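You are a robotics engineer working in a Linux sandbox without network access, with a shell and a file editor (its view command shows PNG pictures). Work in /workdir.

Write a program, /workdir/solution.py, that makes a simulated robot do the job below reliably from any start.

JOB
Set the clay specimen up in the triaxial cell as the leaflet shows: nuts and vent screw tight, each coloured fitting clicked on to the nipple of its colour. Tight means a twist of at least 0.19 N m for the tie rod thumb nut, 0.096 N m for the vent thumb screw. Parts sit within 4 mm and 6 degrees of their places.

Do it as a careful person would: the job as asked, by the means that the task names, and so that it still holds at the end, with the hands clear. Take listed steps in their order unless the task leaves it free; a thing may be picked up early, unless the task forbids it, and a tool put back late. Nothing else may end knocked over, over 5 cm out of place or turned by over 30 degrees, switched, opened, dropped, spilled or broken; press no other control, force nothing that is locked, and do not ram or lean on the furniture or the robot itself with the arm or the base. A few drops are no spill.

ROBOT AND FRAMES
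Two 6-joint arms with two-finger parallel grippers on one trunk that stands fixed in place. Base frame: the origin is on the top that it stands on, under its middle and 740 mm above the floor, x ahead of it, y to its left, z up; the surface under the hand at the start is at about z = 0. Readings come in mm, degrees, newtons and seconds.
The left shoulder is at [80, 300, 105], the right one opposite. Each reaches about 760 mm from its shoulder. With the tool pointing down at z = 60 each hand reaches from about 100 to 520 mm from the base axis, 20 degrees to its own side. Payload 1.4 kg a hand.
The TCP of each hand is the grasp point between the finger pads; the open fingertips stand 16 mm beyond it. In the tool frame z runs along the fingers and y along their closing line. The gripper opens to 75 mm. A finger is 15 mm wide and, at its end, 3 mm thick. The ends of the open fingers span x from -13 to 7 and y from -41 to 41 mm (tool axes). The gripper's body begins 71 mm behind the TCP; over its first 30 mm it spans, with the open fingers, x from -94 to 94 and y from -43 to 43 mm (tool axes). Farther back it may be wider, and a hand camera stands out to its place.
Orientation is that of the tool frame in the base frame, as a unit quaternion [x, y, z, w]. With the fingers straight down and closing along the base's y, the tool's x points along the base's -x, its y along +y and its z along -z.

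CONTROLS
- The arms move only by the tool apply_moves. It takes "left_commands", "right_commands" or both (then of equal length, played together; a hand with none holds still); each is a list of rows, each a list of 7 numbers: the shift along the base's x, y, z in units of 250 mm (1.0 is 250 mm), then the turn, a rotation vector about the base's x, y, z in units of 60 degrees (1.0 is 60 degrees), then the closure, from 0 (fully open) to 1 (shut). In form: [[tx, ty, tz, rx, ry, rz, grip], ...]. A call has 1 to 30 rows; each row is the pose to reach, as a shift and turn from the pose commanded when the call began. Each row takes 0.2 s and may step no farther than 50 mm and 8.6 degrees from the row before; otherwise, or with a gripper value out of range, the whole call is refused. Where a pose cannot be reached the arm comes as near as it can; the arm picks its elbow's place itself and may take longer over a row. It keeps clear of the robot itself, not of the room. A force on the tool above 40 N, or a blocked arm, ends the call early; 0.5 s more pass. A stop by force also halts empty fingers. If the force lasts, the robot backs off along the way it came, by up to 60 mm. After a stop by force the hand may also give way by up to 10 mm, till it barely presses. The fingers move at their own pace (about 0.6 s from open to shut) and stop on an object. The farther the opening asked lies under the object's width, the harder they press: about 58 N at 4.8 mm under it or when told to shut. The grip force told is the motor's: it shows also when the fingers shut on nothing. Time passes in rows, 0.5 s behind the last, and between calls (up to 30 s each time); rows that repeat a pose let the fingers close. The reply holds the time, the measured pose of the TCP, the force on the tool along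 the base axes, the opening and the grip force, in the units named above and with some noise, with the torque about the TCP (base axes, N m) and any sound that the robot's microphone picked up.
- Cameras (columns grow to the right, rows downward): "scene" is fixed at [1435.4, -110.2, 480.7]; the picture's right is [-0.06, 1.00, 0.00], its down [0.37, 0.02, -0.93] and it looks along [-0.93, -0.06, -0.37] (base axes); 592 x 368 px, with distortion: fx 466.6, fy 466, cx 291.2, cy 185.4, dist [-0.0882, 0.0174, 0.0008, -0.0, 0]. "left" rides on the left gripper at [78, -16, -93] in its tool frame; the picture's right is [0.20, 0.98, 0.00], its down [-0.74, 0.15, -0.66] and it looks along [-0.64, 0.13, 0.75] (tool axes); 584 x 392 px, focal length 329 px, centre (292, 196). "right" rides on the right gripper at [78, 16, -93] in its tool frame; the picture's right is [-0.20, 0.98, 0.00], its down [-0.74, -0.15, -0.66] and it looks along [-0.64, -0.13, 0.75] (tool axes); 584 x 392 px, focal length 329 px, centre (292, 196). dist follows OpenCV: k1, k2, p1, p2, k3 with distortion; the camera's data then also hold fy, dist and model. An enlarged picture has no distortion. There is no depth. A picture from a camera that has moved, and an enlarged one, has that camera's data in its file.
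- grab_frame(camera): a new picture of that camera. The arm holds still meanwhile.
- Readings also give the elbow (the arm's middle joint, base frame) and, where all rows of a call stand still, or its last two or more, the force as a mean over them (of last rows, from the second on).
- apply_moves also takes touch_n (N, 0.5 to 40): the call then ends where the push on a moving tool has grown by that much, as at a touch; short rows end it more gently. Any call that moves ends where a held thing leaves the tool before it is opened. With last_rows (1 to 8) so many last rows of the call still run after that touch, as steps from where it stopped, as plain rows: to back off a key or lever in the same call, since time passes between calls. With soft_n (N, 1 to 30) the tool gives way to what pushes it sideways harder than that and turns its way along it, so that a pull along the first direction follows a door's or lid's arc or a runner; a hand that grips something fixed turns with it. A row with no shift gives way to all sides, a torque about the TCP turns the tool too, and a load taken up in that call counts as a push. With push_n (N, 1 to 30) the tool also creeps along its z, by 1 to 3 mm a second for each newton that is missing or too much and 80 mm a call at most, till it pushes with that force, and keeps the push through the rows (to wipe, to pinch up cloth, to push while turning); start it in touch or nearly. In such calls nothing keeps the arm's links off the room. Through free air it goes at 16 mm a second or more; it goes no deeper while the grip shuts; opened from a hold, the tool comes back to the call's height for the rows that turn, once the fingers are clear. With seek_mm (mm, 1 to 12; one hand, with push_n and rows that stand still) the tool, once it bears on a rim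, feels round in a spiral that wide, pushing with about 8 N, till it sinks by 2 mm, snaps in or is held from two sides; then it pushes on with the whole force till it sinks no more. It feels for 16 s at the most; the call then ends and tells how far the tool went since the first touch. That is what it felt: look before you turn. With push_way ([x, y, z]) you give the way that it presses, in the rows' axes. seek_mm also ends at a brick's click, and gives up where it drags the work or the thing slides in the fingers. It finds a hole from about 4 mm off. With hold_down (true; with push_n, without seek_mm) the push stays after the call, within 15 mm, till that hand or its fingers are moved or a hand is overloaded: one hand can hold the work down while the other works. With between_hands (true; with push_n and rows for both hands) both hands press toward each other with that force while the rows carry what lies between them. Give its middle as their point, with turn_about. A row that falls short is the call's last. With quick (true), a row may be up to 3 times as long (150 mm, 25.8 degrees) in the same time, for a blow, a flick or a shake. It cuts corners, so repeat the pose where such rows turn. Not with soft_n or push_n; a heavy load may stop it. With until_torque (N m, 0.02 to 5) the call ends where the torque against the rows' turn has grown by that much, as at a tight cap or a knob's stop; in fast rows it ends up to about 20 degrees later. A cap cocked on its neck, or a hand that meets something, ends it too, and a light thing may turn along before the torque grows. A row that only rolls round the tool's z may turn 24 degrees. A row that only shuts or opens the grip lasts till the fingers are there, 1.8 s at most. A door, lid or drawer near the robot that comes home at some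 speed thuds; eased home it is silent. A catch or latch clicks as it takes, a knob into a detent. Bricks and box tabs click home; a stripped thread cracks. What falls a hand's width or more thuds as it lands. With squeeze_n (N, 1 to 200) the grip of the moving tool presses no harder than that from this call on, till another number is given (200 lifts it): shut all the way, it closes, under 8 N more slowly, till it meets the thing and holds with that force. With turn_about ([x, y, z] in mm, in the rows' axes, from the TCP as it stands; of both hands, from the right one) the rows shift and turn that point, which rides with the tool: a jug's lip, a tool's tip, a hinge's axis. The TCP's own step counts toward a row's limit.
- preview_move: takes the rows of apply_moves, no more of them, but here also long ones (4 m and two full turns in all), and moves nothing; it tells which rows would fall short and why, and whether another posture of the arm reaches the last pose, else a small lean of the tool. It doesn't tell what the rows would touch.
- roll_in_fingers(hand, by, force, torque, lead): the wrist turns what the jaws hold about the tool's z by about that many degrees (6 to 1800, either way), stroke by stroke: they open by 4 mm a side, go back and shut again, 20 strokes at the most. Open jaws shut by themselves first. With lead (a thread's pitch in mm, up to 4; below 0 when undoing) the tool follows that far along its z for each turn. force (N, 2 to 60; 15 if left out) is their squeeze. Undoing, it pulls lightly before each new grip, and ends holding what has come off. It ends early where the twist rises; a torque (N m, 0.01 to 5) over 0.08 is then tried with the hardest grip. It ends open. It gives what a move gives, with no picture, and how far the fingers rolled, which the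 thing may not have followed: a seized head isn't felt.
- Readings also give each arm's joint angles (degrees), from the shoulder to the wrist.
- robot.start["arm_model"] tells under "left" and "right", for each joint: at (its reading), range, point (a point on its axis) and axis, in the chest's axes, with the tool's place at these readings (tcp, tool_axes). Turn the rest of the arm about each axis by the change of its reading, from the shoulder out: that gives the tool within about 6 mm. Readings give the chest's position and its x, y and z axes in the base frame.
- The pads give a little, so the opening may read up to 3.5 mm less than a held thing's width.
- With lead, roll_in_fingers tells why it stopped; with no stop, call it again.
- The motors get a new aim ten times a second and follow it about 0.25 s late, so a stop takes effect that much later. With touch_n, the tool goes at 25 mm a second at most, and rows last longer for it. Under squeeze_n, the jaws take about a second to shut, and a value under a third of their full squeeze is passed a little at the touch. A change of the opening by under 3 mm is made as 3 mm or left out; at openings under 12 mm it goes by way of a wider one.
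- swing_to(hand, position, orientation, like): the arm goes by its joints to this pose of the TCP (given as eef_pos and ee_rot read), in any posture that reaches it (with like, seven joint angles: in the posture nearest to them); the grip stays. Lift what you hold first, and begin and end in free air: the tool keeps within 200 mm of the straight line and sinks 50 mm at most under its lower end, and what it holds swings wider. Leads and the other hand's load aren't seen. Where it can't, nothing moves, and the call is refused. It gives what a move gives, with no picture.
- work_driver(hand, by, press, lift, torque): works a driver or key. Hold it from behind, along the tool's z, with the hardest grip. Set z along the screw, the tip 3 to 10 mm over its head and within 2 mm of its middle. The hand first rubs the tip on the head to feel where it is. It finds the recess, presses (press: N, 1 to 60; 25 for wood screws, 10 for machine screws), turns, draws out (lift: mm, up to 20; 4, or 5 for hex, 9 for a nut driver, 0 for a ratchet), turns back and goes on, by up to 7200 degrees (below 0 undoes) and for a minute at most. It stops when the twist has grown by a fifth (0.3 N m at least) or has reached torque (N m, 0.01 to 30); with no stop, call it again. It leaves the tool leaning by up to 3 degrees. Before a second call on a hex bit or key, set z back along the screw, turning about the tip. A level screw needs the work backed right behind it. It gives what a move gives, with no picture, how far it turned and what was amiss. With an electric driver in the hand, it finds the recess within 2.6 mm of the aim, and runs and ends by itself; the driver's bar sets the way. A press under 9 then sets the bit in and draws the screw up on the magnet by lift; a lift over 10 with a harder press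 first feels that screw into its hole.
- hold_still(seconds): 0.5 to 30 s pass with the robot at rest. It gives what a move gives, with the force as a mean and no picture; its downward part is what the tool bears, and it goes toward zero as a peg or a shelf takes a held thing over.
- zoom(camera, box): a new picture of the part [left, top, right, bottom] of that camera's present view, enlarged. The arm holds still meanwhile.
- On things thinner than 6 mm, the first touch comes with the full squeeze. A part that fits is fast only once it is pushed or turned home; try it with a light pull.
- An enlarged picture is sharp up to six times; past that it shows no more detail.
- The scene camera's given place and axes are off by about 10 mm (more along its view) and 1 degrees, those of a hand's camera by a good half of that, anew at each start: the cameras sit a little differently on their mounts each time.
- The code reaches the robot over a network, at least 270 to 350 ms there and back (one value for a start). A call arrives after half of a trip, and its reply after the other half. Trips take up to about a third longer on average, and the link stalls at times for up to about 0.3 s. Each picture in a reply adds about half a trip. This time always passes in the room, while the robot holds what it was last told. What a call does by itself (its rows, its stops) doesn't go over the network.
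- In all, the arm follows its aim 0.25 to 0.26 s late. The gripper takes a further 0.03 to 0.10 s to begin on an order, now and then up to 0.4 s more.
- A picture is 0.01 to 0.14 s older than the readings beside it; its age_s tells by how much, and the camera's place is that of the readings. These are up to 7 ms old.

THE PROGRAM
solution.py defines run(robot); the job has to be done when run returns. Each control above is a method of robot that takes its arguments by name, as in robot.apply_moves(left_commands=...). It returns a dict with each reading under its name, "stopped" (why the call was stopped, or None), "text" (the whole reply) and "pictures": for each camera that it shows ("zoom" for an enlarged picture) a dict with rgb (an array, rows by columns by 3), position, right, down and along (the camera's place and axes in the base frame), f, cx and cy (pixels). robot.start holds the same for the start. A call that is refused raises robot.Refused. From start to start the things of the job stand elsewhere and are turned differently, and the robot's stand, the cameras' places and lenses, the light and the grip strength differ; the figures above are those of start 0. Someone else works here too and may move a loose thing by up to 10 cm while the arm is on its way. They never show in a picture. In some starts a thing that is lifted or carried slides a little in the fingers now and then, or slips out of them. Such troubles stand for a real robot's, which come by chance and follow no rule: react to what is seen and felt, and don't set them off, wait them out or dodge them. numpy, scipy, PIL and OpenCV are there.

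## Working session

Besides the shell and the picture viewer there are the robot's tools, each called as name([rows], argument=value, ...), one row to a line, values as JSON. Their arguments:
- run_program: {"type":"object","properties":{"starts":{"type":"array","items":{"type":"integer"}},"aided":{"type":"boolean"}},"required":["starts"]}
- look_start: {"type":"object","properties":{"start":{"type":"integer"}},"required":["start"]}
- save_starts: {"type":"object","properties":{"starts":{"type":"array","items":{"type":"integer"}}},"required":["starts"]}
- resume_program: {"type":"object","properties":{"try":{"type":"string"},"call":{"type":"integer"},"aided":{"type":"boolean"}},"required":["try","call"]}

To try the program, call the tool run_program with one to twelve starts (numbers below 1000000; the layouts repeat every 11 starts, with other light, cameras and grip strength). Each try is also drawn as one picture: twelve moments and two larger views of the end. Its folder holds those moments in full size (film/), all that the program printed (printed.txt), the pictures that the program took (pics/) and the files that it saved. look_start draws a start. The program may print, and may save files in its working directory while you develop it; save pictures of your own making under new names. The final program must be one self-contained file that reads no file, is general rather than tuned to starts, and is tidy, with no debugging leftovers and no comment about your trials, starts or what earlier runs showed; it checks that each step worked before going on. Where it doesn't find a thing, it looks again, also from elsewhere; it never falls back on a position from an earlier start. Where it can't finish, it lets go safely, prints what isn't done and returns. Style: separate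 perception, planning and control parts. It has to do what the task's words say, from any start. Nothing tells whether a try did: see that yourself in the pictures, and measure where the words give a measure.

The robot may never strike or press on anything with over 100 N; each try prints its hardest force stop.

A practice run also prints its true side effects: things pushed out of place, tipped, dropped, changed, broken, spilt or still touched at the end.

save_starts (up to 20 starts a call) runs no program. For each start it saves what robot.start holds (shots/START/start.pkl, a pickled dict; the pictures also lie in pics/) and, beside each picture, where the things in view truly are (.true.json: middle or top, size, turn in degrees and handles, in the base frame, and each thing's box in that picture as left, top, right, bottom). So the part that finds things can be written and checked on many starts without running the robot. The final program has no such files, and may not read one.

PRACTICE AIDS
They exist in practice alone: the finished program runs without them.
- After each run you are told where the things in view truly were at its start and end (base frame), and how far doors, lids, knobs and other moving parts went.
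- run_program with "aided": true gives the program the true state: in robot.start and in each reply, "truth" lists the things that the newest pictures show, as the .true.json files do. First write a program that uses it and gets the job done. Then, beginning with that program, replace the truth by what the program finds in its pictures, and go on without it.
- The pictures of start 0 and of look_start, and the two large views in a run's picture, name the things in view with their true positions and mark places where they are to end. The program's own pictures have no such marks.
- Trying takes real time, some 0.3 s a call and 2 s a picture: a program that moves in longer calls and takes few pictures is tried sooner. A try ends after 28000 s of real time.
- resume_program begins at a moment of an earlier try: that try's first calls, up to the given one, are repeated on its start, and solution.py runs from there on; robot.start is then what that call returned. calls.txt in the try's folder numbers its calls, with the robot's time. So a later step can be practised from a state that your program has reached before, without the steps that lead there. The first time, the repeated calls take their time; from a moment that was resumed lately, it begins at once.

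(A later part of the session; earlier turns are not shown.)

run_program(starts=[341,342,343,344,345,346,347,348,349,350,351], aided=true)

```text
start 341: the program ran to its end; ended at 2232 s after 1582 calls; force stops 0; side effects: none; picture: runs/064_start341/film.png
truly, at the start (base frame, mm): triaxial cell base middle [466.0, -96.0, 99.0], turned 136.0 degrees; porous disc middle [789.0, -250.0, 20.0], turned 145.0 degrees; porous disc middle [732.0, -209.0, 20.0], turned 145.0 degrees; triaxial specimen middle [587.0, -209.0, 38.0], turned 117.0 degrees; loading pad middle [675.0, -169.0, 24.0], turned 145.0 degrees; cell chamber middle [508.0, -280.0, 71.0], turned 135.0 degrees; cell head middle [676.0, -386.0, 18.0], turned 129.0 degrees; tie rod washer middle [271.0, 20.0, 19.0], turned 146.0 degrees; loading ram middle [81.0, 65.0, 53.0], turned 146.0 degrees; tie rod thumb nut middle [232.0, -38.0, 16.0], turned 146.0 degrees; tie rod thumb nut middle [182.0, -4.0, 16.0], turned 146.0 degrees; tie rod thumb nut middle [133.0, 30.0, 16.0], turned 146.0 degrees; vent thumb screw middle [121.0, 123.0, 35.0], turned 146.0 degrees; cell line coupler middle [354.0, 198.0, 17.0], turned 131.0 degrees; back line coupler middle [445.0, 121.0, 17.0], turned 154.0 degrees; pore pressure sensor middle [304.0, 159.0, 25.0], turned 124.0 degrees
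truly, at the end (base frame, mm): triaxial cell base middle [466.0, -96.0, 99.0], turned 136.0 degrees; porous disc middle [449.0, -116.0, 126.0], turned 136.0 degrees; porous disc middle [449.0, -117.0, 42.0], turned 137.0 degrees; triaxial specimen middle [449.0, -116.0, 84.0], turned 91.0 degrees; loading pad middle [449.0, -117.0, 138.0], turned 119.0 degrees; cell chamber middle [446.0, -117.0, 93.0], turned 134.0 degrees; cell head middle [447.0, -116.0, 182.0], turned 137.0 degrees; tie rod washer middle [504.0, -129.0, 179.0], turned 116.0 degrees; tie rod washer middle [407.0, -159.0, 179.0], turned 101.0 degrees; tie rod washer middle [431.0, -61.0, 179.0], turned 90.0 degrees; loading ram middle [81.0, 65.0, 53.0], turned 145.0 degrees; tie rod thumb nut middle [504.0, -130.0, 189.0], turned 57.0 degrees; tie rod thumb nut middle [407.0, -158.0, 189.0], turned 28.0 degrees; tie rod thumb nut middle [221.0, -36.0, 21.0], turned 94.0 degrees; vent thumb screw middle [121.0, 123.0, 35.0], turned 145.0 degrees; cell line coupler middle [555.0, -78.0, 44.0], turned 133.0 degrees
Stopped: the nut could not be gripped. Not done: starting nut 3, running nut 3 down, tightening the nuts, starting the vent screw, running the vent screw down, tightening the vent screw, the ram

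start 342: the program ran to its end; ended at 2705 s after 1880 calls; force stops 0; side effects: none; picture: runs/064_start342/film.png
truly, at the start (base frame, mm): triaxial cell base middle [415.0, -95.0, 99.0], turned 145.0 degrees; porous disc middle [787.0, -209.0, 20.0], turned 143.0 degrees; porous disc middle [731.0, -167.0, 20.0], turned 143.0 degrees; triaxial specimen middle [572.0, -151.0, 38.0], turned 125.0 degrees; loading pad middle [674.0, -125.0, 24.0], turned 143.0 degrees; cell chamber middle [501.0, -281.0, 71.0], turned 145.0 degrees; cell head middle [666.0, -387.0, 18.0], turned 167.0 degrees; loading ram middle [110.0, 66.0, 53.0], turned 153.0 degrees; tie rod thumb nut middle [272.0, -17.0, 16.0], turned 153.0 degrees; tie rod thumb nut middle [219.0, 10.0, 16.0], turned 153.0 degrees; tie rod thumb nut middle [165.0, 38.0, 16.0], turned 153.0 degrees; vent thumb screw middle [142.0, 128.0, 35.0], turned 153.0 degrees; cell line coupler middle [318.0, 226.0, 17.0], turned 124.0 degrees; back line coupler middle [432.0, 111.0, 17.0], turned 152.0 degrees; pore pressure sensor middle [330.0, 132.0, 25.0], turned 168.0 degrees; leaflet middle [441.0, -508.0, 133.0], turned 126.0 degrees
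truly, at the end (base frame, mm): triaxial cell base middle [414.0, -95.0, 99.0], turned 145.0 degrees; porous disc middle [398.0, -117.0, 126.0], turned 131.0 degrees; porous disc middle [400.0, -118.0, 42.0], turned 125.0 degrees; triaxial specimen middle [399.0, -117.0, 84.0], turned 91.0 degrees; loading pad middle [399.0, -117.0, 138.0], turned 119.0 degrees; cell chamber middle [397.0, -117.0, 93.0], turned 167.0 degrees; cell head middle [398.0, -118.0, 181.0], turned 144.0 degrees; tie rod washer middle [364.0, -164.0, 178.0], turned 130.0 degrees; tie rod washer middle [455.0, -123.0, 178.0], turned 110.0 degrees; tie rod washer middle [374.0, -64.0, 178.0], turned 104.0 degrees; loading ram middle [109.0, 65.0, 53.0], turned 153.0 degrees; tie rod thumb nut middle [456.0, -123.0, 188.0], turned 117.0 degrees; tie rod thumb nut middle [365.0, -164.0, 188.0], turned 110.0 degrees; tie rod thumb nut middle [374.0, -64.0, 188.0], turned 48.0 degrees; vent thumb screw middle [135.0, 106.0, 24.0], turned 167.0 degrees; cell line coupler middle [500.0, -64.0, 44.0], turned 100.0 degrees
Stopped: there is no free way for the right arm. Not done: starting the vent screw, running the vent screw down, tightening the vent screw, the ram
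Put in place, but not seen there afterwards: pad

start 343: the program ran to its end; ended at 2257 s after 1370 calls; force stops 0; side effects: none; picture: runs/064_start343/film.png
truly, at the start (base frame, mm): triaxial cell base middle [426.0, -92.0, 99.0], turned 124.0 degrees; porous disc middle [779.0, -273.0, 20.0], turned 120.0 degrees; porous disc middle [744.0, -212.0, 20.0], turned 120.0 degrees; triaxial specimen middle [645.0, -62.0, 38.0], turned 151.0 degrees; loading pad middle [708.0, -152.0, 24.0], turned 120.0 degrees; cell chamber middle [547.0, -238.0, 71.0], turned 146.0 degrees; cell head middle [644.0, -351.0, 18.0], turned 137.0 degrees; tie rod washer middle [285.0, 41.0, 19.0], turned 122.0 degrees; loading ram middle [128.0, 158.0, 53.0], turned 122.0 degrees; tie rod thumb nut middle [225.0, 4.0, 16.0], turned 122.0 degrees; tie rod thumb nut middle [193.0, 54.0, 16.0], turned 122.0 degrees; tie rod thumb nut middle [161.0, 105.0, 16.0], turned 122.0 degrees; vent thumb screw middle [187.0, 195.0, 35.0], turned 122.0 degrees; cell line coupler middle [343.0, 177.0, 17.0], turned 109.0 degrees; back line coupler middle [444.0, 130.0, 17.0], turned 118.0 degrees; pore pressure sensor middle [444.0, 197.0, 25.0], turned 135.0 degrees
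truly, at the end (base frame, mm): triaxial cell base middle [426.0, -92.0, 99.0], turned 124.0 degrees; porous disc middle [404.0, -108.0, 126.0], turned 99.0 degrees; porous disc middle [404.0, -109.0, 42.0], turned 99.0 degrees; triaxial specimen middle [404.0, -107.0, 84.0], turned 89.0 degrees; loading pad middle [405.0, -108.0, 138.0], turned 98.0 degrees; cell chamber middle [403.0, -108.0, 93.0], turned 133.0 degrees; cell head middle [403.0, -107.0, 182.0], turned 124.0 degrees; tie rod washer middle [354.0, -139.0, 178.0], turned 97.0 degrees; tie rod washer middle [455.0, -134.0, 179.0], turned 94.0 degrees; tie rod washer middle [399.0, -49.0, 178.0], turned 90.0 degrees; loading ram middle [402.0, -108.0, 191.0], turned 74.0 degrees; tie rod thumb nut middle [355.0, -140.0, 188.0], turned 93.0 degrees; tie rod thumb nut middle [455.0, -133.0, 188.0], turned 133.0 degrees; tie rod thumb nut middle [399.0, -50.0, 188.0], turned 41.0 degrees; vent thumb screw middle [430.0, -89.0, 192.0], turned 40.0 degrees; cell line coupler middle [517.0, -94.0, 44.0], turned 97.0 degrees

start 344: the program ran to its end; ended at 2235 s after 1373 calls; force stops 0; side effects: none; picture: runs/064_start344/film.png
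truly, at the start (base frame, mm): triaxial cell base middle [413.0, -122.0, 99.0], turned 147.0 degrees; porous disc middle [773.0, -315.0, 20.0], turned 117.0 degrees; porous disc middle [741.0, -253.0, 20.0], turned 117.0 degrees; triaxial specimen middle [631.0, -25.0, 38.0], turned 157.0 degrees; loading pad middle [710.0, -190.0, 24.0], turned 117.0 degrees; cell chamber middle [556.0, -274.0, 71.0], turned 143.0 degrees; cell head middle [644.0, -413.0, 18.0], turned 136.0 degrees; tie rod washer middle [306.0, 62.0, 19.0], turned 145.0 degrees; tie rod washer middle [257.0, 97.0, 19.0], turned 145.0 degrees; tie rod washer middle [208.0, 132.0, 19.0], turned 145.0 degrees; loading ram middle [117.0, 111.0, 53.0], turned 145.0 degrees; tie rod thumb nut middle [265.0, 5.0, 16.0], turned 145.0 degrees; tie rod thumb nut middle [216.0, 40.0, 16.0], turned 145.0 degrees; tie rod thumb nut middle [167.0, 75.0, 16.0], turned 145.0 degrees; vent thumb screw middle [158.0, 168.0, 35.0], turned 145.0 degrees; cell line coupler middle [350.0, 212.0, 17.0], turned 169.0 degrees
truly, at the end (base frame, mm): triaxial cell base middle [413.0, -122.0, 99.0], turned 147.0 degrees; porous disc middle [400.0, -146.0, 126.0], turned 101.0 degrees; porous disc middle [400.0, -145.0, 42.0], turned 96.0 degrees; triaxial specimen middle [397.0, -145.0, 84.0], turned -176.0 degrees; loading pad middle [400.0, -145.0, 138.0], turned 123.0 degrees; cell chamber middle [398.0, -145.0, 93.0], turned 158.0 degrees; cell head middle [397.0, -145.0, 181.0], turned 147.0 degrees; tie rod washer middle [455.0, -148.0, 178.0], turned 91.0 degrees; tie rod washer middle [372.0, -93.0, 178.0], turned 103.0 degrees; loading ram middle [397.0, -145.0, 191.0], turned 84.0 degrees; tie rod thumb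 nut middle [456.0, -148.0, 188.0], turned 98.0 degrees; tie rod thumb nut middle [366.0, -193.0, 188.0], turned 91.0 degrees; tie rod thumb nut middle [372.0, -93.0, 188.0], turned 47.0 degrees; vent thumb screw middle [416.0, -117.0, 192.0], turned 47.0 degrees; cell line coupler middle [498.0, -88.0, 44.0], turned 156.0 degrees; back line coupler middle [454.0, -60.0, 44.0], turned 150.0 degrees

start 345: the program ran to its end; ended at 2397 s after 1444 calls; force stops 0; side effects: none; picture: runs/064_start345/film.png
truly, at the start (base frame, mm): triaxial cell base middle [431.0, -95.0, 99.0], turned 152.0 degrees; porous disc middle [746.0, -243.0, 20.0], turned 140.0 degrees; porous disc middle [692.0, -198.0, 20.0], turned 140.0 degrees; triaxial specimen middle [602.0, -16.0, 38.0], turned 128.0 degrees; loading pad middle [639.0, -153.0, 24.0], turned 140.0 degrees; cell chamber middle [578.0, -234.0, 71.0], turned 144.0 degrees; cell head middle [640.0, -374.0, 18.0], turned 136.0 degrees; tie rod washer middle [296.0, 60.0, 19.0], turned 162.0 degrees; loading ram middle [101.0, 49.0, 53.0], turned 162.0 degrees; tie rod thumb nut middle [274.0, -7.0, 16.0], turned 162.0 degrees; tie rod thumb nut middle [217.0, 11.0, 16.0], turned 162.0 degrees; tie rod thumb nut middle [160.0, 30.0, 16.0], turned 162.0 degrees; vent thumb screw middle [123.0, 116.0, 35.0], turned 162.0 degrees; cell line coupler middle [336.0, 165.0, 17.0], turned 133.0 degrees; back line coupler middle [461.0, 92.0, 17.0], turned 145.0 degrees; pore pressure sensor middle [421.0, 190.0, 25.0], turned 106.0 degrees
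truly, at the end (base frame, mm): triaxial cell base middle [431.0, -95.0, 99.0], turned 152.0 degrees; porous disc middle [422.0, -120.0, 126.0], turned 135.0 degrees; porous disc middle [419.0, -120.0, 42.0], turned 124.0 degrees; triaxial specimen middle [419.0, -120.0, 84.0], turned 63.0 degrees; loading pad middle [421.0, -120.0, 138.0], turned 130.0 degrees; cell chamber middle [417.0, -120.0, 93.0], turned 154.0 degrees; cell head middle [418.0, -119.0, 181.0], turned 151.0 degrees; tie rod washer middle [475.0, -118.0, 178.0], turned 121.0 degrees; tie rod washer middle [387.0, -71.0, 178.0], turned 102.0 degrees; loading ram middle [418.0, -119.0, 191.0], turned 109.0 degrees; tie rod thumb nut middle [390.0, -171.0, 188.0], turned 124.0 degrees; tie rod thumb nut middle [476.0, -118.0, 188.0], turned 113.0 degrees; tie rod thumb nut middle [387.0, -70.0, 188.0], turned 49.0 degrees; vent thumb screw middle [434.0, -90.0, 192.0], turned 112.0 degrees; cell line coupler middle [512.0, -55.0, 44.0], turned 121.0 degrees; back line coupler middle [466.0, -30.0, 44.0], turned 139.0 degrees

start 346: the program ran to its end; ended at 1461 s after 1099 calls; force stops 0; side effects: none; picture: runs/064_start346/film.png
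truly, at the start (base frame, mm): triaxial cell base middle [421.0, -128.0, 99.0], turned 131.0 degrees; porous disc middle [762.0, -256.0, 20.0], turned 133.0 degrees; porous disc middle [714.0, -205.0, 20.0], turned 133.0 degrees; triaxial specimen middle [589.0, 15.0, 38.0], turned 127.0 degrees; loading pad middle [667.0, -154.0, 24.0], turned 133.0 degrees; cell chamber middle [569.0, -240.0, 71.0], turned 134.0 degrees; cell head middle [663.0, -366.0, 18.0], turned 135.0 degrees; tie rod washer middle [317.0, 29.0, 19.0], turned 144.0 degrees; loading ram middle [128.0, 81.0, 53.0], turned 144.0 degrees; tie rod thumb nut middle [275.0, -27.0, 16.0], turned 144.0 degrees; tie rod thumb nut middle [227.0, 8.0, 16.0], turned 144.0 degrees; tie rod thumb nut middle [178.0, 44.0, 16.0], turned 144.0 degrees; vent thumb screw middle [170.0, 137.0, 35.0], turned 144.0 degrees; cell line coupler middle [444.0, 171.0, 17.0], turned 120.0 degrees; back line coupler middle [428.0, 120.0, 17.0], turned 149.0 degrees; pore pressure sensor middle [389.0, 59.0, 25.0], turned 164.0 degrees
truly, at the end (base frame, mm): triaxial cell base middle [420.0, -128.0, 99.0], turned 131.0 degrees; porous disc middle [400.0, -146.0, 126.0], turned 131.0 degrees; porous disc middle [400.0, -146.0, 42.0], turned 131.0 degrees; triaxial specimen middle [400.0, -146.0, 84.0], turned 107.0 degrees; loading pad middle [402.0, -146.0, 138.0], turned 103.0 degrees; cell chamber middle [399.0, -147.0, 93.0], turned 133.0 degrees; cell head middle [399.0, -145.0, 182.0], turned 131.0 degrees; tie rod washer middle [442.0, -171.0, 179.0], turned 98.0 degrees; tie rod washer middle [356.0, -183.0, 179.0], turned 101.0 degrees; tie rod washer middle [455.0, -165.0, 181.0], turned 48.0 degrees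; loading ram middle [128.0, 80.0, 53.0], turned 144.0 degrees; tie rod thumb nut middle [275.0, -28.0, 16.0], turned 144.0 degrees; tie rod thumb nut middle [226.0, 8.0, 16.0], turned 144.0 degrees; tie rod thumb nut middle [178.0, 44.0, 16.0], turned 144.0 degrees; vent thumb screw middle [170.0, 137.0, 35.0], turned 144.0 degrees; cell line coupler middle [511.0, -119.0, 44.0], turned 97.0 degrees
Stopped: the washer could not be gripped. Not done: washer 3, starting nut 1, running nut 1 down, starting nut 2, running nut 2 down, starting nut 3, running nut 3 down, tightening the nuts, starting the vent screw, running the vent screw down, tightening the vent screw, the ram

start 347: the program ran to its end; ended at 1134 s after 804 calls; force stops 0; side effects: none; picture: runs/064_start347/film.png
truly, at the start (base frame, mm): triaxial cell base middle [417.0, -126.0, 99.0], turned 128.0 degrees; porous disc middle [762.0, -222.0, 20.0], turned 134.0 degrees; porous disc middle [713.0, -172.0, 20.0], turned 134.0 degrees; triaxial specimen middle [569.0, -25.0, 38.0], turned 160.0 degrees; loading pad middle [664.0, -122.0, 24.0], turned 134.0 degrees; cell chamber middle [470.0, -301.0, 71.0], turned 130.0 degrees; cell head middle [667.0, -357.0, 18.0], turned 128.0 degrees; tie rod washer middle [275.0, -2.0, 19.0], turned 143.0 degrees; loading ram middle [87.0, 52.0, 53.0], turned 143.0 degrees; tie rod thumb nut middle [233.0, -58.0, 16.0], turned 143.0 degrees; tie rod thumb nut middle [185.0, -22.0, 16.0], turned 143.0 degrees; tie rod thumb nut middle [137.0, 14.0, 16.0], turned 143.0 degrees; vent thumb screw middle [129.0, 108.0, 35.0], turned 143.0 degrees; cell line coupler middle [273.0, 183.0, 17.0], turned 134.0 degrees; back line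 coupler middle [400.0, 112.0, 17.0], turned 136.0 degrees; pore pressure sensor middle [362.0, 130.0, 25.0], turned 123.0 degrees
truly, at the end (base frame, mm): triaxial cell base middle [417.0, -126.0, 99.0], turned 128.0 degrees; porous disc middle [397.0, -143.0, 126.0], turned 119.0 degrees; triaxial specimen middle [398.0, -143.0, 84.0], turned 144.0 degrees; loading pad middle [396.0, -143.0, 138.0], turned 64.0 degrees; cell chamber middle [395.0, -143.0, 93.0], turned 135.0 degrees; cell head middle [396.0, -143.0, 182.0], turned 128.0 degrees; tie rod washer middle [373.0, -173.0, 179.0], turned 98.0 degrees; tie rod washer middle [350.0, -179.0, 179.0], turned 106.0 degrees; tie rod washer middle [449.0, -165.0, 179.0], turned 80.0 degrees; loading ram middle [87.0, 52.0, 53.0], turned 143.0 degrees; tie rod thumb nut middle [232.0, -58.0, 16.0], turned 143.0 degrees; tie rod thumb nut middle [184.0, -22.0, 16.0], turned 143.0 degrees; tie rod thumb nut middle [137.0, 14.0, 16.0], turned 143.0 degrees; vent thumb screw middle [129.0, 108.0, 35.0], turned 143.0 degrees; cell line coupler middle [508.0, -121.0, 44.0], turned 92.0 degrees; back line coupler middle [476.0, -80.0, 44.0], turned 113.0 degrees
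crash

start 348: the program ran to its end; ended at 2271 s after 1361 calls; force stops 0; side effects: none; picture: runs/064_start348/film.png
truly, at the start (base frame, mm): triaxial cell base middle [396.0, -94.0, 99.0], turned 130.0 degrees; porous disc middle [800.0, -287.0, 20.0], turned 144.0 degrees; porous disc middle [743.0, -246.0, 20.0], turned 144.0 degrees; triaxial specimen middle [616.0, -8.0, 38.0], turned 105.0 degrees; loading pad middle [687.0, -205.0, 24.0], turned 144.0 degrees; cell chamber middle [530.0, -196.0, 71.0], turned 130.0 degrees; cell head middle [659.0, -379.0, 18.0], turned 158.0 degrees; loading ram middle [116.0, 144.0, 53.0], turned 143.0 degrees; tie rod thumb nut middle [261.0, 35.0, 16.0], turned 143.0 degrees; tie rod thumb nut middle [213.0, 71.0, 16.0], turned 143.0 degrees; tie rod thumb nut middle [165.0, 107.0, 16.0], turned 143.0 degrees; vent thumb screw middle [158.0, 200.0, 35.0], turned 143.0 degrees; cell line coupler middle [378.0, 212.0, 17.0], turned 168.0 degrees; back line coupler middle [458.0, 135.0, 17.0], turned 129.0 degrees; pore pressure sensor middle [414.0, 156.0, 25.0], turned 102.0 degrees; leaflet middle [440.0, -541.0, 133.0], turned 137.0 degrees
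truly, at the end (base frame, mm): triaxial cell base middle [396.0, -94.0, 99.0], turned 130.0 degrees; porous disc middle [376.0, -112.0, 126.0], turned 129.0 degrees; porous disc middle [375.0, -112.0, 42.0], turned 129.0 degrees; triaxial specimen middle [376.0, -111.0, 84.0], turned 76.0 degrees; loading pad middle [376.0, -112.0, 138.0], turned 142.0 degrees; cell chamber middle [375.0, -112.0, 93.0], turned 98.0 degrees; cell head middle [375.0, -112.0, 181.0], turned 129.0 degrees; tie rod washer middle [365.0, -54.0, 178.0], turned 117.0 degrees; tie rod washer middle [429.0, -132.0, 178.0], turned 92.0 degrees; tie rod washer middle [331.0, -149.0, 178.0], turned 96.0 degrees; loading ram middle [374.0, -112.0, 191.0], turned 89.0 degrees; tie rod thumb nut middle [430.0, -132.0, 188.0], turned 103.0 degrees; tie rod thumb nut middle [331.0, -149.0, 188.0], turned 98.0 degrees; tie rod thumb nut middle [366.0, -55.0, 188.0], turned 34.0 degrees; vent thumb screw middle [400.0, -91.0, 192.0], turned 41.0 degrees; cell line coupler middle [487.0, -87.0, 44.0], turned 144.0 degrees

start 349: the program ran to its end; ended at 1420 s after 947 calls; force stops 0; side effects: tx washer0 on the floor; picture: runs/064_start349/film.png
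truly, at the start (base frame, mm): triaxial cell base middle [474.0, -62.0, 99.0], turned 146.0 degrees; porous disc middle [753.0, -283.0, 20.0], turned 108.0 degrees; porous disc middle [732.0, -216.0, 20.0], turned 108.0 degrees; triaxial specimen middle [621.0, -118.0, 38.0], turned 127.0 degrees; loading pad middle [710.0, -150.0, 24.0], turned 108.0 degrees; cell chamber middle [551.0, -231.0, 71.0], turned 127.0 degrees; cell head middle [614.0, -384.0, 18.0], turned 127.0 degrees; loading ram middle [124.0, 159.0, 53.0], turned 121.0 degrees; tie rod thumb nut middle [217.0, 3.0, 16.0], turned 121.0 degrees; tie rod thumb nut middle [186.0, 54.0, 16.0], turned 121.0 degrees; tie rod thumb nut middle [155.0, 106.0, 16.0], turned 121.0 degrees; vent thumb screw middle [184.0, 195.0, 35.0], turned 121.0 degrees; cell line coupler middle [431.0, 169.0, 17.0], turned 155.0 degrees; back line coupler middle [408.0, 122.0, 17.0], turned 147.0 degrees; pore pressure sensor middle [345.0, 168.0, 25.0], turned 110.0 degrees; leaflet middle [420.0, -516.0, 133.0], turned 130.0 degrees
truly, at the end (base frame, mm): triaxial cell base middle [474.0, -62.0, 99.0], turned 146.0 degrees; porous disc middle [459.0, -84.0, 126.0], turned 93.0 degrees; porous disc middle [459.0, -85.0, 42.0], turned 87.0 degrees; triaxial specimen middle [460.0, -85.0, 84.0], turned 88.0 degrees; loading pad middle [459.0, -85.0, 138.0], turned 118.0 degrees; cell chamber middle [458.0, -86.0, 93.0], turned 144.0 degrees; cell head middle [458.0, -85.0, 182.0], turned 147.0 degrees; tie rod washer middle [504.0, -97.0, 179.0], turned 96.0 degrees; tie rod washer middle [426.0, -133.0, 179.0], turned 78.0 degrees; loading ram middle [126.0, 162.0, 53.0], turned 123.0 degrees; tie rod thumb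 nut middle [159.0, 110.0, 16.0], turned 123.0 degrees; vent thumb screw middle [184.0, 200.0, 35.0], turned 123.0 degrees; cell line coupler middle [558.0, -29.0, 44.0], turned 156.0 degrees; back line coupler middle [515.0, 0.0, 44.0], turned 141.0 degrees; pore pressure sensor middle [472.0, 29.0, 52.0], turned 104.0 degrees; disc rest middle [724.0, -215.0, 8.0], turned 108.0 degrees
crash

start 350: the program ran to its end; ended at 2248 s after 1393 calls; force stops 0; side effects: none; picture: runs/064_start350/film.png
truly, at the start (base frame, mm): triaxial cell base middle [413.0, -98.0, 99.0], turned 143.0 degrees; porous disc middle [802.0, -278.0, 20.0], turned 129.0 degrees; porous disc middle [758.0, -223.0, 20.0], turned 129.0 degrees; triaxial specimen middle [641.0, -69.0, 38.0], turned 147.0 degrees; loading pad middle [714.0, -169.0, 24.0], turned 129.0 degrees; cell chamber middle [509.0, -277.0, 71.0], turned 97.0 degrees; cell head middle [656.0, -381.0, 18.0], turned 139.0 degrees; tie rod washer middle [286.0, 21.0, 19.0], turned 116.0 degrees; loading ram middle [142.0, 152.0, 53.0], turned 116.0 degrees; tie rod thumb nut middle [224.0, -11.0, 16.0], turned 116.0 degrees; tie rod thumb nut middle [197.0, 43.0, 16.0], turned 116.0 degrees; tie rod thumb nut middle [170.0, 97.0, 16.0], turned 116.0 degrees; vent thumb screw middle [205.0, 183.0, 35.0], turned 116.0 degrees; cell line coupler middle [342.0, 178.0, 17.0], turned 156.0 degrees; back line coupler middle [411.0, 121.0, 17.0], turned 103.0 degrees; pore pressure sensor middle [455.0, 162.0, 25.0], turned 102.0 degrees
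truly, at the end (base frame, mm): triaxial cell base middle [413.0, -98.0, 99.0], turned 143.0 degrees; porous disc middle [398.0, -121.0, 126.0], turned 140.0 degrees; porous disc middle [397.0, -121.0, 42.0], turned 140.0 degrees; triaxial specimen middle [398.0, -121.0, 84.0], turned 92.0 degrees; loading pad middle [397.0, -120.0, 138.0], turned 134.0 degrees; cell chamber middle [396.0, -121.0, 93.0], turned 103.0 degrees; cell head middle [396.0, -121.0, 181.0], turned 143.0 degrees; tie rod washer middle [362.0, -167.0, 178.0], turned 93.0 degrees; tie rod washer middle [374.0, -68.0, 178.0], turned 92.0 degrees; tie rod washer middle [454.0, -127.0, 178.0], turned 67.0 degrees; loading ram middle [396.0, -121.0, 191.0], turned 68.0 degrees; tie rod thumb nut middle [362.0, -167.0, 188.0], turned 67.0 degrees; tie rod thumb nut middle [454.0, -127.0, 188.0], turned 65.0 degrees; tie rod thumb nut middle [374.0, -67.0, 188.0], turned 46.0 degrees; vent thumb screw middle [416.0, -94.0, 192.0], turned 45.0 degrees; cell line coupler middle [499.0, -70.0, 44.0], turned 144.0 degrees

start 351: the program ran to its end; ended at 1073 s after 811 calls; force stops 0; side effects: none; picture: runs/064_start351/film.png
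truly, at the start (base frame, mm): triaxial cell base middle [409.0, -94.0, 99.0], turned 145.0 degrees; porous disc middle [815.0, -264.0, 20.0], turned 128.0 degrees; porous disc middle [772.0, -209.0, 20.0], turned 128.0 degrees; triaxial specimen middle [648.0, -73.0, 38.0], turned 166.0 degrees; loading pad middle [729.0, -154.0, 24.0], turned 128.0 degrees; cell chamber middle [545.0, -268.0, 71.0], turned 119.0 degrees; cell head middle [668.0, -375.0, 18.0], turned 141.0 degrees; loading ram middle [123.0, 129.0, 53.0], turned 121.0 degrees; tie rod thumb nut middle [217.0, -26.0, 16.0], turned 121.0 degrees; tie rod thumb nut middle [186.0, 25.0, 16.0], turned 121.0 degrees; tie rod thumb nut middle [155.0, 76.0, 16.0], turned 121.0 degrees; vent thumb screw middle [183.0, 166.0, 35.0], turned 121.0 degrees; cell line coupler middle [400.0, 222.0, 17.0], turned 120.0 degrees; back line coupler middle [493.0, 89.0, 17.0], turned 119.0 degrees; pore pressure sensor middle [453.0, 174.0, 25.0], turned 161.0 degrees; leaflet middle [466.0, -519.0, 133.0], turned 124.0 degrees
truly, at the end (base frame, mm): triaxial cell base middle [409.0, -94.0, 99.0], turned 145.0 degrees; porous disc middle [647.0, -253.0, 20.0], turned 169.0 degrees; porous disc middle [393.0, -117.0, 42.0], turned 158.0 degrees; triaxial specimen middle [446.0, 129.0, 19.0], turned -170.0 degrees; loading pad middle [312.0, -130.0, 30.0], turned 169.0 degrees; cell chamber middle [346.0, 142.0, 71.0], turned 164.0 degrees; cell head middle [668.0, -375.0, 18.0], turned 141.0 degrees; tie rod washer middle [277.0, 9.0, 19.0], turned 121.0 degrees; tie rod washer middle [246.0, 60.0, 19.0], turned 121.0 degrees; tie rod washer middle [215.0, 112.0, 19.0], turned 121.0 degrees; loading ram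 middle [122.0, 127.0, 53.0], turned 120.0 degrees; tie rod thumb nut middle [217.0, -27.0, 16.0], turned 121.0 degrees; tie rod thumb nut middle [186.0, 24.0, 16.0], turned 121.0 degrees; tie rod thumb nut middle [155.0, 75.0, 16.0], turned 121.0 degrees; vent thumb screw middle [182.0, 165.0, 35.0], turned 121.0 degrees; cell line coupler middle [494.0, -64.0, 44.0], turned 89.0 degrees
Stopped: the specimen is not to be seen standing anywhere. Not done: the specimen, the upper disc, the loading pad, putting the disc rest back, the chamber, the head, washer 1, washer 2, washer 3, starting nut 1, running nut 1 down, starting nut 2, running nut 2 down, starting nut 3, running nut 3 down, tightening the nuts, starting the vent screw, running the vent screw down, tightening the vent screw, the ram
```

```bash
cd /workdir; for s in 341 342 343 344 345 346 347 348 349 350 351; do echo "== $s"; grep -E '!!!|## end|Traceback|Error' logs/064_start$s/log.txt | cut -c1-200; done; cat dev/lg.sh
```

```text
== 341
  !!! the nut slipped out of the fingers start_nut>install>put_screw>start_on>go>travel>follow>play>pause>feel_load 
  !!! the nut could not be gripped start_nut>install>put_screw>start_on>bring>fetch 
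  !!! the nut could not be gripped start_nut>install>put_screw>start_on>bring>fetch 
  !!! the nut could not be gripped start_nut>install>put_screw>start_on>bring>fetch 
  !!! the nut could not be gripped start_nut>install>put_screw>start_on>bring>fetch 
  !!! the nut could not be gripped start_nut>install>put_screw>start_on>bring>fetch 
## end t2231 c1582 real2302 cpu253
== 342
  !!! the vent screw could not be gripped start_vent>install>put_screw>start_on>bring>fetch 
  !!! the vent screw is not to be seen standing anywhere start_vent>install>put_screw>start_on>bring>fetch>find_again 
  !!! the vent screw is not to be seen standing anywhere start_vent>install>put_screw>start_on>bring>fetch>find_again 
  !!! the vent screw is not to be seen standing anywhere start_vent>install>put_screw>start_on>bring>fetch>find_again 
  !!! the vent screw is not to be seen standing anywhere start_vent>install>put_screw>start_on>bring>fetch>find_again 
  !!! there is no free way for the right arm start_vent>install>put_screw>start_on>bring>fetch>close_on>go>travel 
## end t2705 c1880 real3131 cpu370
== 343
## end t2256 c1370 real2599 cpu150
== 344
## end t2235 c1373 real2708 cpu159
== 345
## end t2396 c1444 real3043 cpu175
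== 346
  !!! the washer is not on its seat set_washer>install 
  !!! the washer could not be gripped set_washer>install>put_washer>start_on>bring>fetch 
  !!! the washer could not be gripped set_washer>install>put_washer>start_on>bring>fetch 
  !!! the washer could not be gripped set_washer>install>put_washer>start_on>bring>fetch 
  !!! the washer could not be gripped set_washer>install>put_washer>start_on>bring>fetch 
  !!! the washer could not be gripped set_washer>install>put_washer>start_on>bring>fetch 
  !!! the washer could not be gripped set_washer>install>put_washer>start_on>bring>fetch 
## end t1461 c1099 real1536 cpu175
== 347
  !!! the washer is not on its seat set_washer>install 
Traceback (most recent call last):
## end t1134 c804 real1176 cpu89
== 348
  !!! the specimen slipped out of the fingers park>fetch>line>follow>play>pause>feel_load 
## end t2271 c1361 real2726 cpu171
== 349
  !!! the washer is not on its seat set_washer>install 
  !!! the washer has slid far in the fingers set_washer>install>put_washer>start_on>check_hold 
  !!! the washer is not on its seat set_washer>install 
Traceback (most recent call last):
## end t1419 c947 real1536 cpu114
== 350
## end t2248 c1393 real2721 cpu169
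== 351
  !!! the specimen slipped out of the fingers pile>install>put_on_pile>stack>go>travel>follow>play>pause>feel_load 
  !!! the specimen is not to be seen standing anywhere pile>install>put_on_pile>bring>fetch>find_again 
  !!! the specimen is not to be seen standing anywhere pile>install>put_on_pile>bring>fetch>find_again 
  !!! the specimen is not to be seen standing anywhere pile>install>put_on_pile>bring>fetch>find_again 
  !!! the specimen is not to be seen standing anywhere pile>install>put_on_pile>bring>fetch>find_again 
  !!! the specimen is not to be seen standing anywhere pile>install>put_on_pile>bring>fetch>find_again 
## end t1073 c811 real1225 cpu204
#!/bin/bash
# lg.sh run start [from-regex] : filtered log
sed -E 's/(left|right) joints allow a turn about the tool.s z of: \[[^]]*\]( \| )?//g; s/; the commanded pose is now the measured one//g; s/(stopped in row [^|]*) (.*)\1/\1 \2/' /workdir/logs/$1_start$2/log.txt | grep -vE '^  call[0-9]+ t[0-9]+ *$' | sed -n "/${3:-^##}/,/${4:-XXXX}/p" | cut -c1-${W:-220}
```

```bash
cd /workdir; W=260 dev/lg.sh 064 341 'start_nut.2,. try0' 'try2' | head -70; echo; W=260 dev/lg.sh 064 351 'pile..specimen' 'try2' | head -50
```

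```text
## start_nut(2,) try0 t1567 c988 real1680
  at l[347.1 297.3 297.5] miss[-0.5 -1.2  1.9] c989 w74.9 
  at r[140.3  10.7  63. ] miss[1.6 1.7 0.9] c991 w42.4 
  look#106 c994 True [0.87] 1s hand[ 6.4 -2.9 -0.9][ 0.1  0.1 -0.6] nut[ 1.  -0.7  0.2]0E[ 3.4 -1.4  0.2]
  settle 1.6 4 0.1,-0.5,-1.5 -0.0,-1.0,-1.9 -0.3,-1.2,-2.0 -0.0,-0.3,-1.6
  shut 25.5 miss[-0.7  0.1 -1.4] F17.1
  close_on nut az102 t42 True
  in_hand#107 c1003  [0.95] 0s grasp[ 0.3 -0.6 -0.3][ 1.9 -0.1 -0. ]
  call1004 t1595 stopped in row 5 (right hand): the held thing left the tool
  !!! the nut slipped out of the fingers start_nut>install>put_screw>start_on>go>travel>follow>play>pause>feel_load 
## start_nut(2,) try1 t1597 c1005 real1702
  at r[210.1 -13.5 127.2] miss[ 0.2 -0.5 -1.2] c1008 w74.9 
  search#108 c1022 True [0.85] 3s nut[-24.1 -78.1   8. ]-121E[ 4.5  0.  -5. ]
  at r[214.9 -52.9  63.7] miss[-0.1  1.1  1.6] c1024 w42.1 
  look#109 c1027 False [0.39] 1s hand[0. 0. 0.][0. 0. 0.] nut[0. 0. 0.]0E[ 4.5  0.  -5. ]
  close_on nut az60 t42 False
  at r[185.4 -89.7 128.5] miss[ 2.5 -0.7  0.1] c1029 w74.9 
  search#110 c1043 False [0.76] 4s nut[ 0.  0. -0.]0E[ 4.5  0.  -5. ]
  at r[ 236.4 -105.3  130. ] miss[-1.1  1.  -1.5] c1044 w74.9 
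  search#111 c1058 False [0.79] 4s nut[ 0.  0. -0.]0E[ 4.5  0.  -5. ]
  at r[166.1 -65.5 130.9] miss[ 1.4 -0.2  1. ] c1059 w74.9 
  search#112 c1073 True [0.81] 2s nut[-4.5 -0.6 -0. ]0E[ 0.  -0.6 -5. ]
  at r[211.8 -54.7  64.3] miss[ 1.3 -0.   2.2] c1075 w42.1 
  look#113 c1078 False [0.35] 2s hand[0. 0. 0.][0. 0. 0.] nut[0. 0. 0.]0E[ 0.  -0.6 -5. ]
  close_on nut az60 t42 False
  at r[179.7 -91.2 128.2] miss[ 0.6 -1.1 -0.2] c1080 w74.9 
  search#114 c1094 True [0.78] 3s nut[1.5 0.1 0. ]0E[ 1.5 -0.5 -5. ]
  at r[211.8 -55.8  61.4] miss[-0.3 -1.4 -0.7] c1096 w42.1 
  look#115 c1099 False [0.38] 2s hand[0. 0. 0.][0. 0. 0.] nut[0. 0. 0.]0E[ 1.5 -0.5 -5. ]
  close_on nut az60 t42 False
  !!! the nut could not be gripped start_nut>install>put_screw>start_on>bring>fetch 
## start_nut(2,) try2 t1696 c1099 real1802

## pile('specimen', 46.0) try0 t620 c404 real672
  at r[465.6  53.3 109.5] miss[ 1.  -1.8  1.7] c406 w55.7 
  look#38 c409 True [0.85] 1s hand[-0.1 -1.6 -1.1][ 0.  -0.5 -0.3] specimen[-2.1 -2.9 -0.4]0E[-3.1 -1.1 -0.4]
  settle 0.9 -0.7,-0.5,-0.6 -0.6,-0.4,-2.1 0.0,0.2,-0.8
  shut 37.8 miss[ 0.3  0.6 -1.1] F6.0
  close_on specimen az42 t47 True
  in_hand#39 c416  [0.99] 0s grasp[ 1.5  1.5 -0.2][ 0.4 -0.1 -0. ]
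  call417 t653 stopped in row 5 (right hand): the held thing left the tool
  !!! the specimen slipped out of the fingers pile>install>put_on_pile>stack>go>travel>follow>play>pause>feel_load 
## pile('specimen', 46.0) try1 t655 c418 real700
  at r[336.9  15.5 106.9] miss[ 0.7  0.1 -0.9] c421 w55.7 
  look#40 c424 False [0.22] 2s hand[0. 0. 0.][0. 0. 0.] specimen[0. 0. 0.]0E[-93.3 -98.9  19. ]
  close_on specimen az42 t47 False
  at r[226.4 -83.3 123. ] miss[0.3 0.4 1.5] c426 w74.6 
  search#41 c440 False [0.81] 5s specimen[0. 0. 0.]0E[-93.3 -98.9  19. ]
  search#42 c454 False [0.8] 5s specimen[0. 0. 0.]0E[-93.3 -98.9  19. ]
  at r[215.7  -8.5 153.1] miss[-0.7 -1.5 -2.7] c455 w74.6 
  search#43 c469 False [0.8] 5s specimen[0. 0. 0.]0E[-93.3 -98.9  19. ]
  search#44 c483 False [0.8] 6s specimen[0. 0. 0.]0E[-93.3 -98.9  19. ]
  search#45 c497 False [0.8] 6s specimen[0. 0. 0.]0E[-93.3 -98.9  19. ]
  !!! the specimen is not to be seen standing anywhere pile>install>put_on_pile>bring>fetch>find_again 
## pile('specimen', 46.0) try2 t730 c497 real796
## pile('specimen', 46.0) try3 t814 c575 real915
  at r[334.5  16.3 109. ] miss[-1.8  0.9  1.2] c577 w55.7 
  look#52 c580 False [0.2] 2s hand[0. 0. 0.][0. 0. 0.] specimen[0. 0. 0.]0E[-93.3 -98.9  19. ]
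  close_on specimen az42 t47 False
  at r[228.8 -83.1 122.6] miss[2.7 0.6 1.1] c582 w74.6 
  search#53 c596 False [0.8] 4s specimen[0. 0. 0.]0E[-93.3 -98.9  19. ]
  search#54 c610 False [0.79] 4s specimen[0. 0. 0.]0E[-93.3 -98.9  19. ]
  at r[215.4  -7.  153.1] miss[-0.9 -0.9 -2.5] c611 w74.6 
  search#55 c625 False [0.8] 4s specimen[0. 0. 0.]0E[-93.3 -98.9  19. ]
  search#56 c639 False [0.8] 6s specimen[0. 0. 0.]0E[-93.3 -98.9  19. ]
  search#57 c653 False [0.79] 6s specimen[0. 0. 0.]0E[-93.3 -98.9  19. ]
  !!! the specimen is not to be seen standing anywhere pile>install>put_on_pile>bring>fetch>find_again 
## pile('specimen', 46.0) try4 t895 c653 real1040
  at r[335.7  17.1 108.1] miss[-0.6  1.8  0.2] c655 w55.7 
  look#58 c658 False [0.26] 2s hand[0. 0. 0.][0. 0. 0.] specimen[0. 0. 0.]0E[-93.3 -98.9  19. ]
  close_on specimen az42 t47 False
  at r[228.2 -83.6 123.7] miss[2.1 0.1 2.2] c660 w74.6 
  search#59 c674 False [0.79] 4s specimen[0. 0. 0.]0E[-93.3 -98.9  19. ]
  search#60 c688 False [0.79] 4s specimen[0. 0. 0.]0E[-93.3 -98.9  19. ]
  at r[216.7  -8.7 153.1] miss[ 0.1 -1.6 -2.8] c689 w74.6 
  search#61 c703 False [0.8] 4s specimen[0. 0. 0.]0E[-93.3 -98.9  19. ]
  search#62 c717 False [0.79] 6s specimen[0. 0. 0.]0E[-93.3 -98.9  19. ]
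  search#63 c731 False [0.79] 6s specimen[0. 0. 0.]0E[-93.3 -98.9  19. ]
  !!! the specimen is not to be seen standing anywhere pile>install>put_on_pile>bring>fetch>find_again 
## pile('specimen', 46.0) try5 t975 c731 real1131
  at r[335.3  15.7 108.8] miss[-1.   0.4  1. ] c733 w55.7 
  look#64 c736 False [0.24] 2s hand[0. 0. 0.][0. 0. 0.] specimen[0. 0. 0.]0E[-93.3 -98.9  19. ]
  close_on specimen az42 t47 False
```

```bash
cd /workdir; W=300 dev/lg.sh 064 346 'set_washer.1,. try0' 'set_washer.2,. try1' | head -70; echo;  W=300 dev/lg.sh 064 347 'set_washer.1,. try0' | head -90
```

```text
## set_washer(1,) try0 t1021 c700 real990
  at l[347.7 298.4 296. ] miss[-1.6 -0.6  0.8] c701 w75.0 
  at r[305.4   9.6  61.2] miss[ 1.1 -0.5  0. ] c703 w35.9 
  look#71 c706 True [0.95] 1s hand[ 3.1 -2.7 -0.3][ 0.1  0.4 -0.2] washer[-1.7  1.  -0.1]-0
  settle 0.9 -0.3,-1.6,-1.8 0.1,0.0,-0.8
  shut 21.1 miss[ 0.2 -0.  -1.3] F16.7
  close_on washer az54 t48 True
  in_hand#72 c712  [1.0] 0s grasp[-0.6 -0.4 -0.3][ 0. -0.  0.]
  at r[ 446.2 -165.7  224.8] miss[ 1.1  0.6 -1.2] c713 w21.1 
  at l[394.4  62.2 238. ] miss[ 0.8  0.6 -0.7] c715 w75.0 
  place_hand#73 c717  [0.93] 0s hand[ 0.2  1.6 -0.8][-0.1  0.   0.1]
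  in_hand#74 c718  [0.89] 0s grasp[3.9 1.4 6.2][-3.6  4.  -0. ]
  look#75 c725 True [0.77] 1s hand[ 0.2 -0.2 -0.5][-0.4  0.3 -0.3] grasp[ 4.2  1.1 -3.7][ 1.   4.8 -0.1]
  FEEL True miss[-10.1  -3.3 -11.9] after 0.7,-1.2,-3.3 0.5,-1.0,-1.3 0.6,-1.0,-1.5 0.1,-1.6,-1.6 -0.2,-1.1,-1.2 -0.6,-0.6,0.1 -0.4,-0.5,0.9 0.1,-0.4,-0.4 0.3,-0.3,0.5 0.9,-0.3,1.1 1.3,0.5,2.1 1.4,0.8,2.9 1.5,0.8,4.0 1.7,0.8,4.9 2.0,1.0,6.5 1.6,0.8,7.8
  insert 
  descend -5.8,-1.9,3.5
  released washer at [ 445.4 -165.5  177. ] off[-5.8 -1.9 -0. ] t1101
  look#76 c748 True [0.83] 1s hand[ 2.3 -2.   0.2][ 0.  -0.6  1.1] washer[-5.  -5.8 -2.5]-0
  !!! the washer is not on its seat set_washer>install 
  at l[349.3 298.9 296.4] miss[-1.3 -0.9 -0.1] c749 w75.0 
## set_washer(1,) try1 t1111 c749 real1128
  at r[224.4  82.4  62.1] miss[ 0.6 -0.4 -0.7] c751 w36.1 
  look#77 c754 True [0.92] 1s hand[ 6.8 -4.3  1.2][-0.5 -0.2  0.2] washer[ 2.5 -1.6  0.8]-0
  settle 1.0 0.7,-0.9,-0.8 -0.4,-0.2,-1.1 -0.4,0.2,-0.8
  shut 21.1 miss[-0.4  0.2 -1.7] F16.0
  close_on washer az102 t30 True
  in_hand#78 c761  [0.94] 0s grasp[ 0.  -0.2  0.1][-1.1 -0.3  0. ]
  at r[ 449.6 -162.7  223.7] miss[-0.7  1.3 -2.9] c762 w21.1 
  at l[395.3  63.6 238.3] miss[ 0.5  1.4 -0.4] c764 w75.0 
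  place_hand#79 c766  [0.93] 0s hand[ 2.2  1.  -0.1][ 0.2  0.1 -0.1]
  in_hand#80 c767  [0.96] 0s grasp[ 0.2 -0.  -0. ][ 0.2  0.1 -0. ]
  look#81 c774 True [0.64] 1s hand[ 0.2  0.7 -0.4][-0.3  0.1  0. ] grasp[ 0.5  0.1 -0.2][ 1.3 -0.9 -0. ]
  FEEL True miss[-1.2 -0.9 -8.4] after -0.1,1.0,-2.8 -0.1,-0.6,-1.5 0.0,-0.7,-1.6 1.0,-2.9,1.8 0.7,-1.9,2.9 0.0,-1.8,1.8 0.0,-0.7,-1.1 -0.2,0.1,0.1 0.1,0.5,0.6 -0.0,0.5,0.4 0.2,0.5,-0.5 0.2,0.4,0.6 0.2,0.4,1.2 0.1,0.4,2.1 0.1,0.4,3.6 0.0,0.4,4.9
  insert 
  descend -0.5,-0.1,-1.7 -0.2,-0.0,0.2
  released washer at [ 451.8 -163.1  177. ] off[-0.2 -0.  -0. ] t1176
  look#82 c796 True [0.64] 1s hand[ 1.1 -1.3  0.5][-0.5 -0.4 -0.1] washer[ 1.1 -2.6  0.3]0
## set_washer(2,) try0 t1179 c796 real1228
  at l[349.6 297.4 294. ] miss[-1.3 -1.  -0.8] c797 w75.0 
  at r[ 278.5 -213.1  167.3] miss[-1.1  0.1  0.2] c799 w74.5 
  search#83 c813 False [0.88] 4s washer[-0. -0.  0.]-0
  search#84 c827 False [0.9] 5s washer[-0. -0.  0.]-0
  at r[ 247.9 -132.7  127.9] miss[1.6 0.2 0.1] c828 w74.5 
  search#85 c842 True [0.92] 3s washer[  42.3  112.8 -152.5]-131
  search#86 c857 True [0.92] 3s washer[ 0.3 -0.3  0. ]-0
  search#87 c872 True [0.91] 3s washer[-0.2  0.1 -0. ]-0
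  !!! the washer could not be gripped set_washer>install>put_washer>start_on>bring>fetch 
## set_washer(2,) try1 t1253 c872 real1316

## set_washer(1,) try0 t1058 c752 real1096
  at l[350.8 297.1 296.4] miss[ 0.5 -2.3  1.7] c753 w75.0 
  at r[173.   45.8  60.1] miss[-0.7 -3.  -1.2] c755 w35.8 
  look#75 c758 True [0.94] 1s hand[ 5.9 -2.3 -1.5][-0.1  0.3 -0.1] washer[ 1.  -0.2  0. ]-0
  settle 1.7 1.9 0.7,0.6,-1.9 -0.3,-1.8,-3.4 -0.0,-0.4,-2.0 0.0,-0.5,-1.6
  shut 19.9 miss[-0.5 -0.1 -0.8] F16.5
  close_on washer az72 t48 True
  in_hand#76 c767  [0.97] 0s grasp[ 0.8  2.2 -1.7][-4.7  2.3  0. ]
  at r[ 437.6 -165.5  227.2] miss[-0.3 -0.3  0.3] c768 w19.9 
  at l[392.2  86.3 239.9] miss[ 2.7  2.4 -1.8] c770 w75.0 
  place_hand#77 c772  [0.92] 0s hand[ 1.5  1.8 -0.5][-0.1  0.1 -0.2]
  in_hand#78 c773  [1.0] 0s grasp[ 1.4  0.5 -2.8][0.3 1.1 0. ]
  look#79 c780 True [0.73] 1s hand[ 1.2  1.6 -0.4][-0.3  0.  -0.1] grasp[ 1.3  0.4 -3.8][ 2.3  2.2 -0. ]
  insert 0.9,-2.8,-7.2 -0.1,-1.1,-4.1 -0.6,-0.5,-1.5 -0.4,0.6,-1.0 -0.5,1.2,-0.1 0.6,0.8,-0.3 0.2,0.4,-0.3 0.6,0.6,0.9 0.3,0.4,-0.6 0.2,0.4,-2.1 0.6,-0.7,-1.6 0.4,-0.5,-0.8 0.4,-0.6,0.2 -0.3,-0.1,0.6
  descend -0.2,-0.0,0.3 0.7,1.1,3.0 2.7,1.2,6.4
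  released washer at [ 451.  -160.8  177. ] off[2.7 1.2 0. ] t1122
  look#80 c800 True [0.89] 1s hand[ 1.3 -0.2 -0.1][ 0.3 -0.2 -0.1] washer[ 0.3 -0.2  0. ]0
## set_washer(2,) try0 t1125 c800 real1172
  at l[349.7 298.4 296.7] miss[-0.9 -0.5  1.3] c801 w75.0 
Traceback (most recent call last):
  File "/workdir/dev/frozen/29140934/tracer.py", line 126, in run
    try: sol.run(R)
         ~~~~~~~^^^
  File "/workdir/dev/frozen/29140934/sol.py", line 2732, in run
    job.carry_out(*step)
    ~~~~~~~~~~~~~^^^^^^^
  File "/workdir/dev/frozen/29140934/tracer.py", line 114, in carry_out
    return co(s,f,*a)
  File "/workdir/dev/frozen/29140934/sol.py", line 2424, in carry_out
    return step(*arguments)
  File "/workdir/dev/frozen/29140934/tracer.py", line 112, in f
    try: return step(*a)
                ~~~~^^^^
  File "/workdir/dev/frozen/29140934/sol.py", line 2649, in set_washer
    self.install('washer', self.rod_seat(rod, HEAD_TOP), self.put_washer)
    ~~~~~~~~~~~~^^^^^^^^^^^^^^^^^^^^^^^^^^^^^^^^^^^^^^^^^^^^^^^^^^^^^^^^^
  File "/workdir/dev/frozen/29140934/sol.py", line 2460, in install
    body = next(filter(on_seat, self.sight.bodies), None) or put(name, seat)
                                                             ~~~^^^^^^^^^^^^
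  File "/workdir/dev/frozen/29140934/sol.py", line 2653, in put_washer
    self.descend(arm, self.start_on(name, seat, ROD_TOP - HEAD_TOP), 5)
                      ~~~~~~~~~~~~~^^^^^^^^^^^^^^^^^^^^^^^^^^^^^^^^
  File "/workdir/dev/frozen/29140934/sol.py", line 2637, in start_on
    self.bring(arm, name, seat)
    ~~~~~~~~~~^^^^^^^^^^^^^^^^^
  File "/workdir/dev/frozen/29140934/sol.py", line 2450, in bring
    self.fetch(arm, body, lambda: self.plan.grip(arm, body, [seat]))
    ~~~~~~~~~~^^^^^^^^^^^^^^^^^^^^^^^^^^^^^^^^^^^^^^^^^^^^^^^^^^^^^^
  File "/workdir/dev/frozen/29140934/sol.py", line 2125, in fetch
    self.find_again(arm, body)
    ~~~~~~~~~~~~~~~^^^^^^^^^^^
  File "/workdir/dev/frozen/29140934/sol.py", line 2116, in find_again
    if self.sight.search(arm, body, reach):
       ~~~~~~~~~~~~~~~~~^^^^^^^^^^^^^^^^^^
  File "/workdir/dev/frozen/29140934/tracer.py", line 60, in g
    try: r=f(s,*a,**k)
           ~^^^^^^^^^^
  File "/workdir/dev/frozen/29140934/sol.py", line 1119, in search
    views = [self.with_table(self.place_hand(arm, family)), self.panorama()]
             ~~~~~~~~~~~~~~~^^^^^^^^^^^^^^^^^^^^^^^^^^^^^^
  File "/workdir/dev/frozen/29140934/sol.py", line 955, in with_table
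    view.table = view.commonest(points[view.sees(points, self.bodies)])
                 ~~~~~~~~~~~~~~^^^^^^^^^^^^^^^^^^^^^^^^^^^^^^^^^^^^^^^^
  File "/workdir/dev/frozen/29140934/sol.py", line 547, in commonest
    colours = self.sample(self.project(points[self.shows(points)])[None])[0]
              ~~~~~~~~~~~^^^^^^^^^^^^^^^^^^^^^^^^^^^^^^^^^^^^^^^^^^^^^^^^
  File "/workdir/dev/frozen/29140934/sol.py", line 524, in sample
    return cv2.remap(self.smooth, pixels[..., 0], pixels[..., 1], cv2.INTER_LINEAR,
           ~~~~~~~~~^^^^^^^^^^^^^^^^^^^^^^^^^^^^^^^^^^^^^^^^^^^^^^^^^^^^^^^^^^^^^^^
cv2.error: OpenCV(4.12.0) /io/opencv/modules/imgproc/src/imgwarp.cpp:1703: error: (-215:Assertion failed) !_map1.empty() in function 'remap'


## end t1134 c804 real1176 cpu89
```

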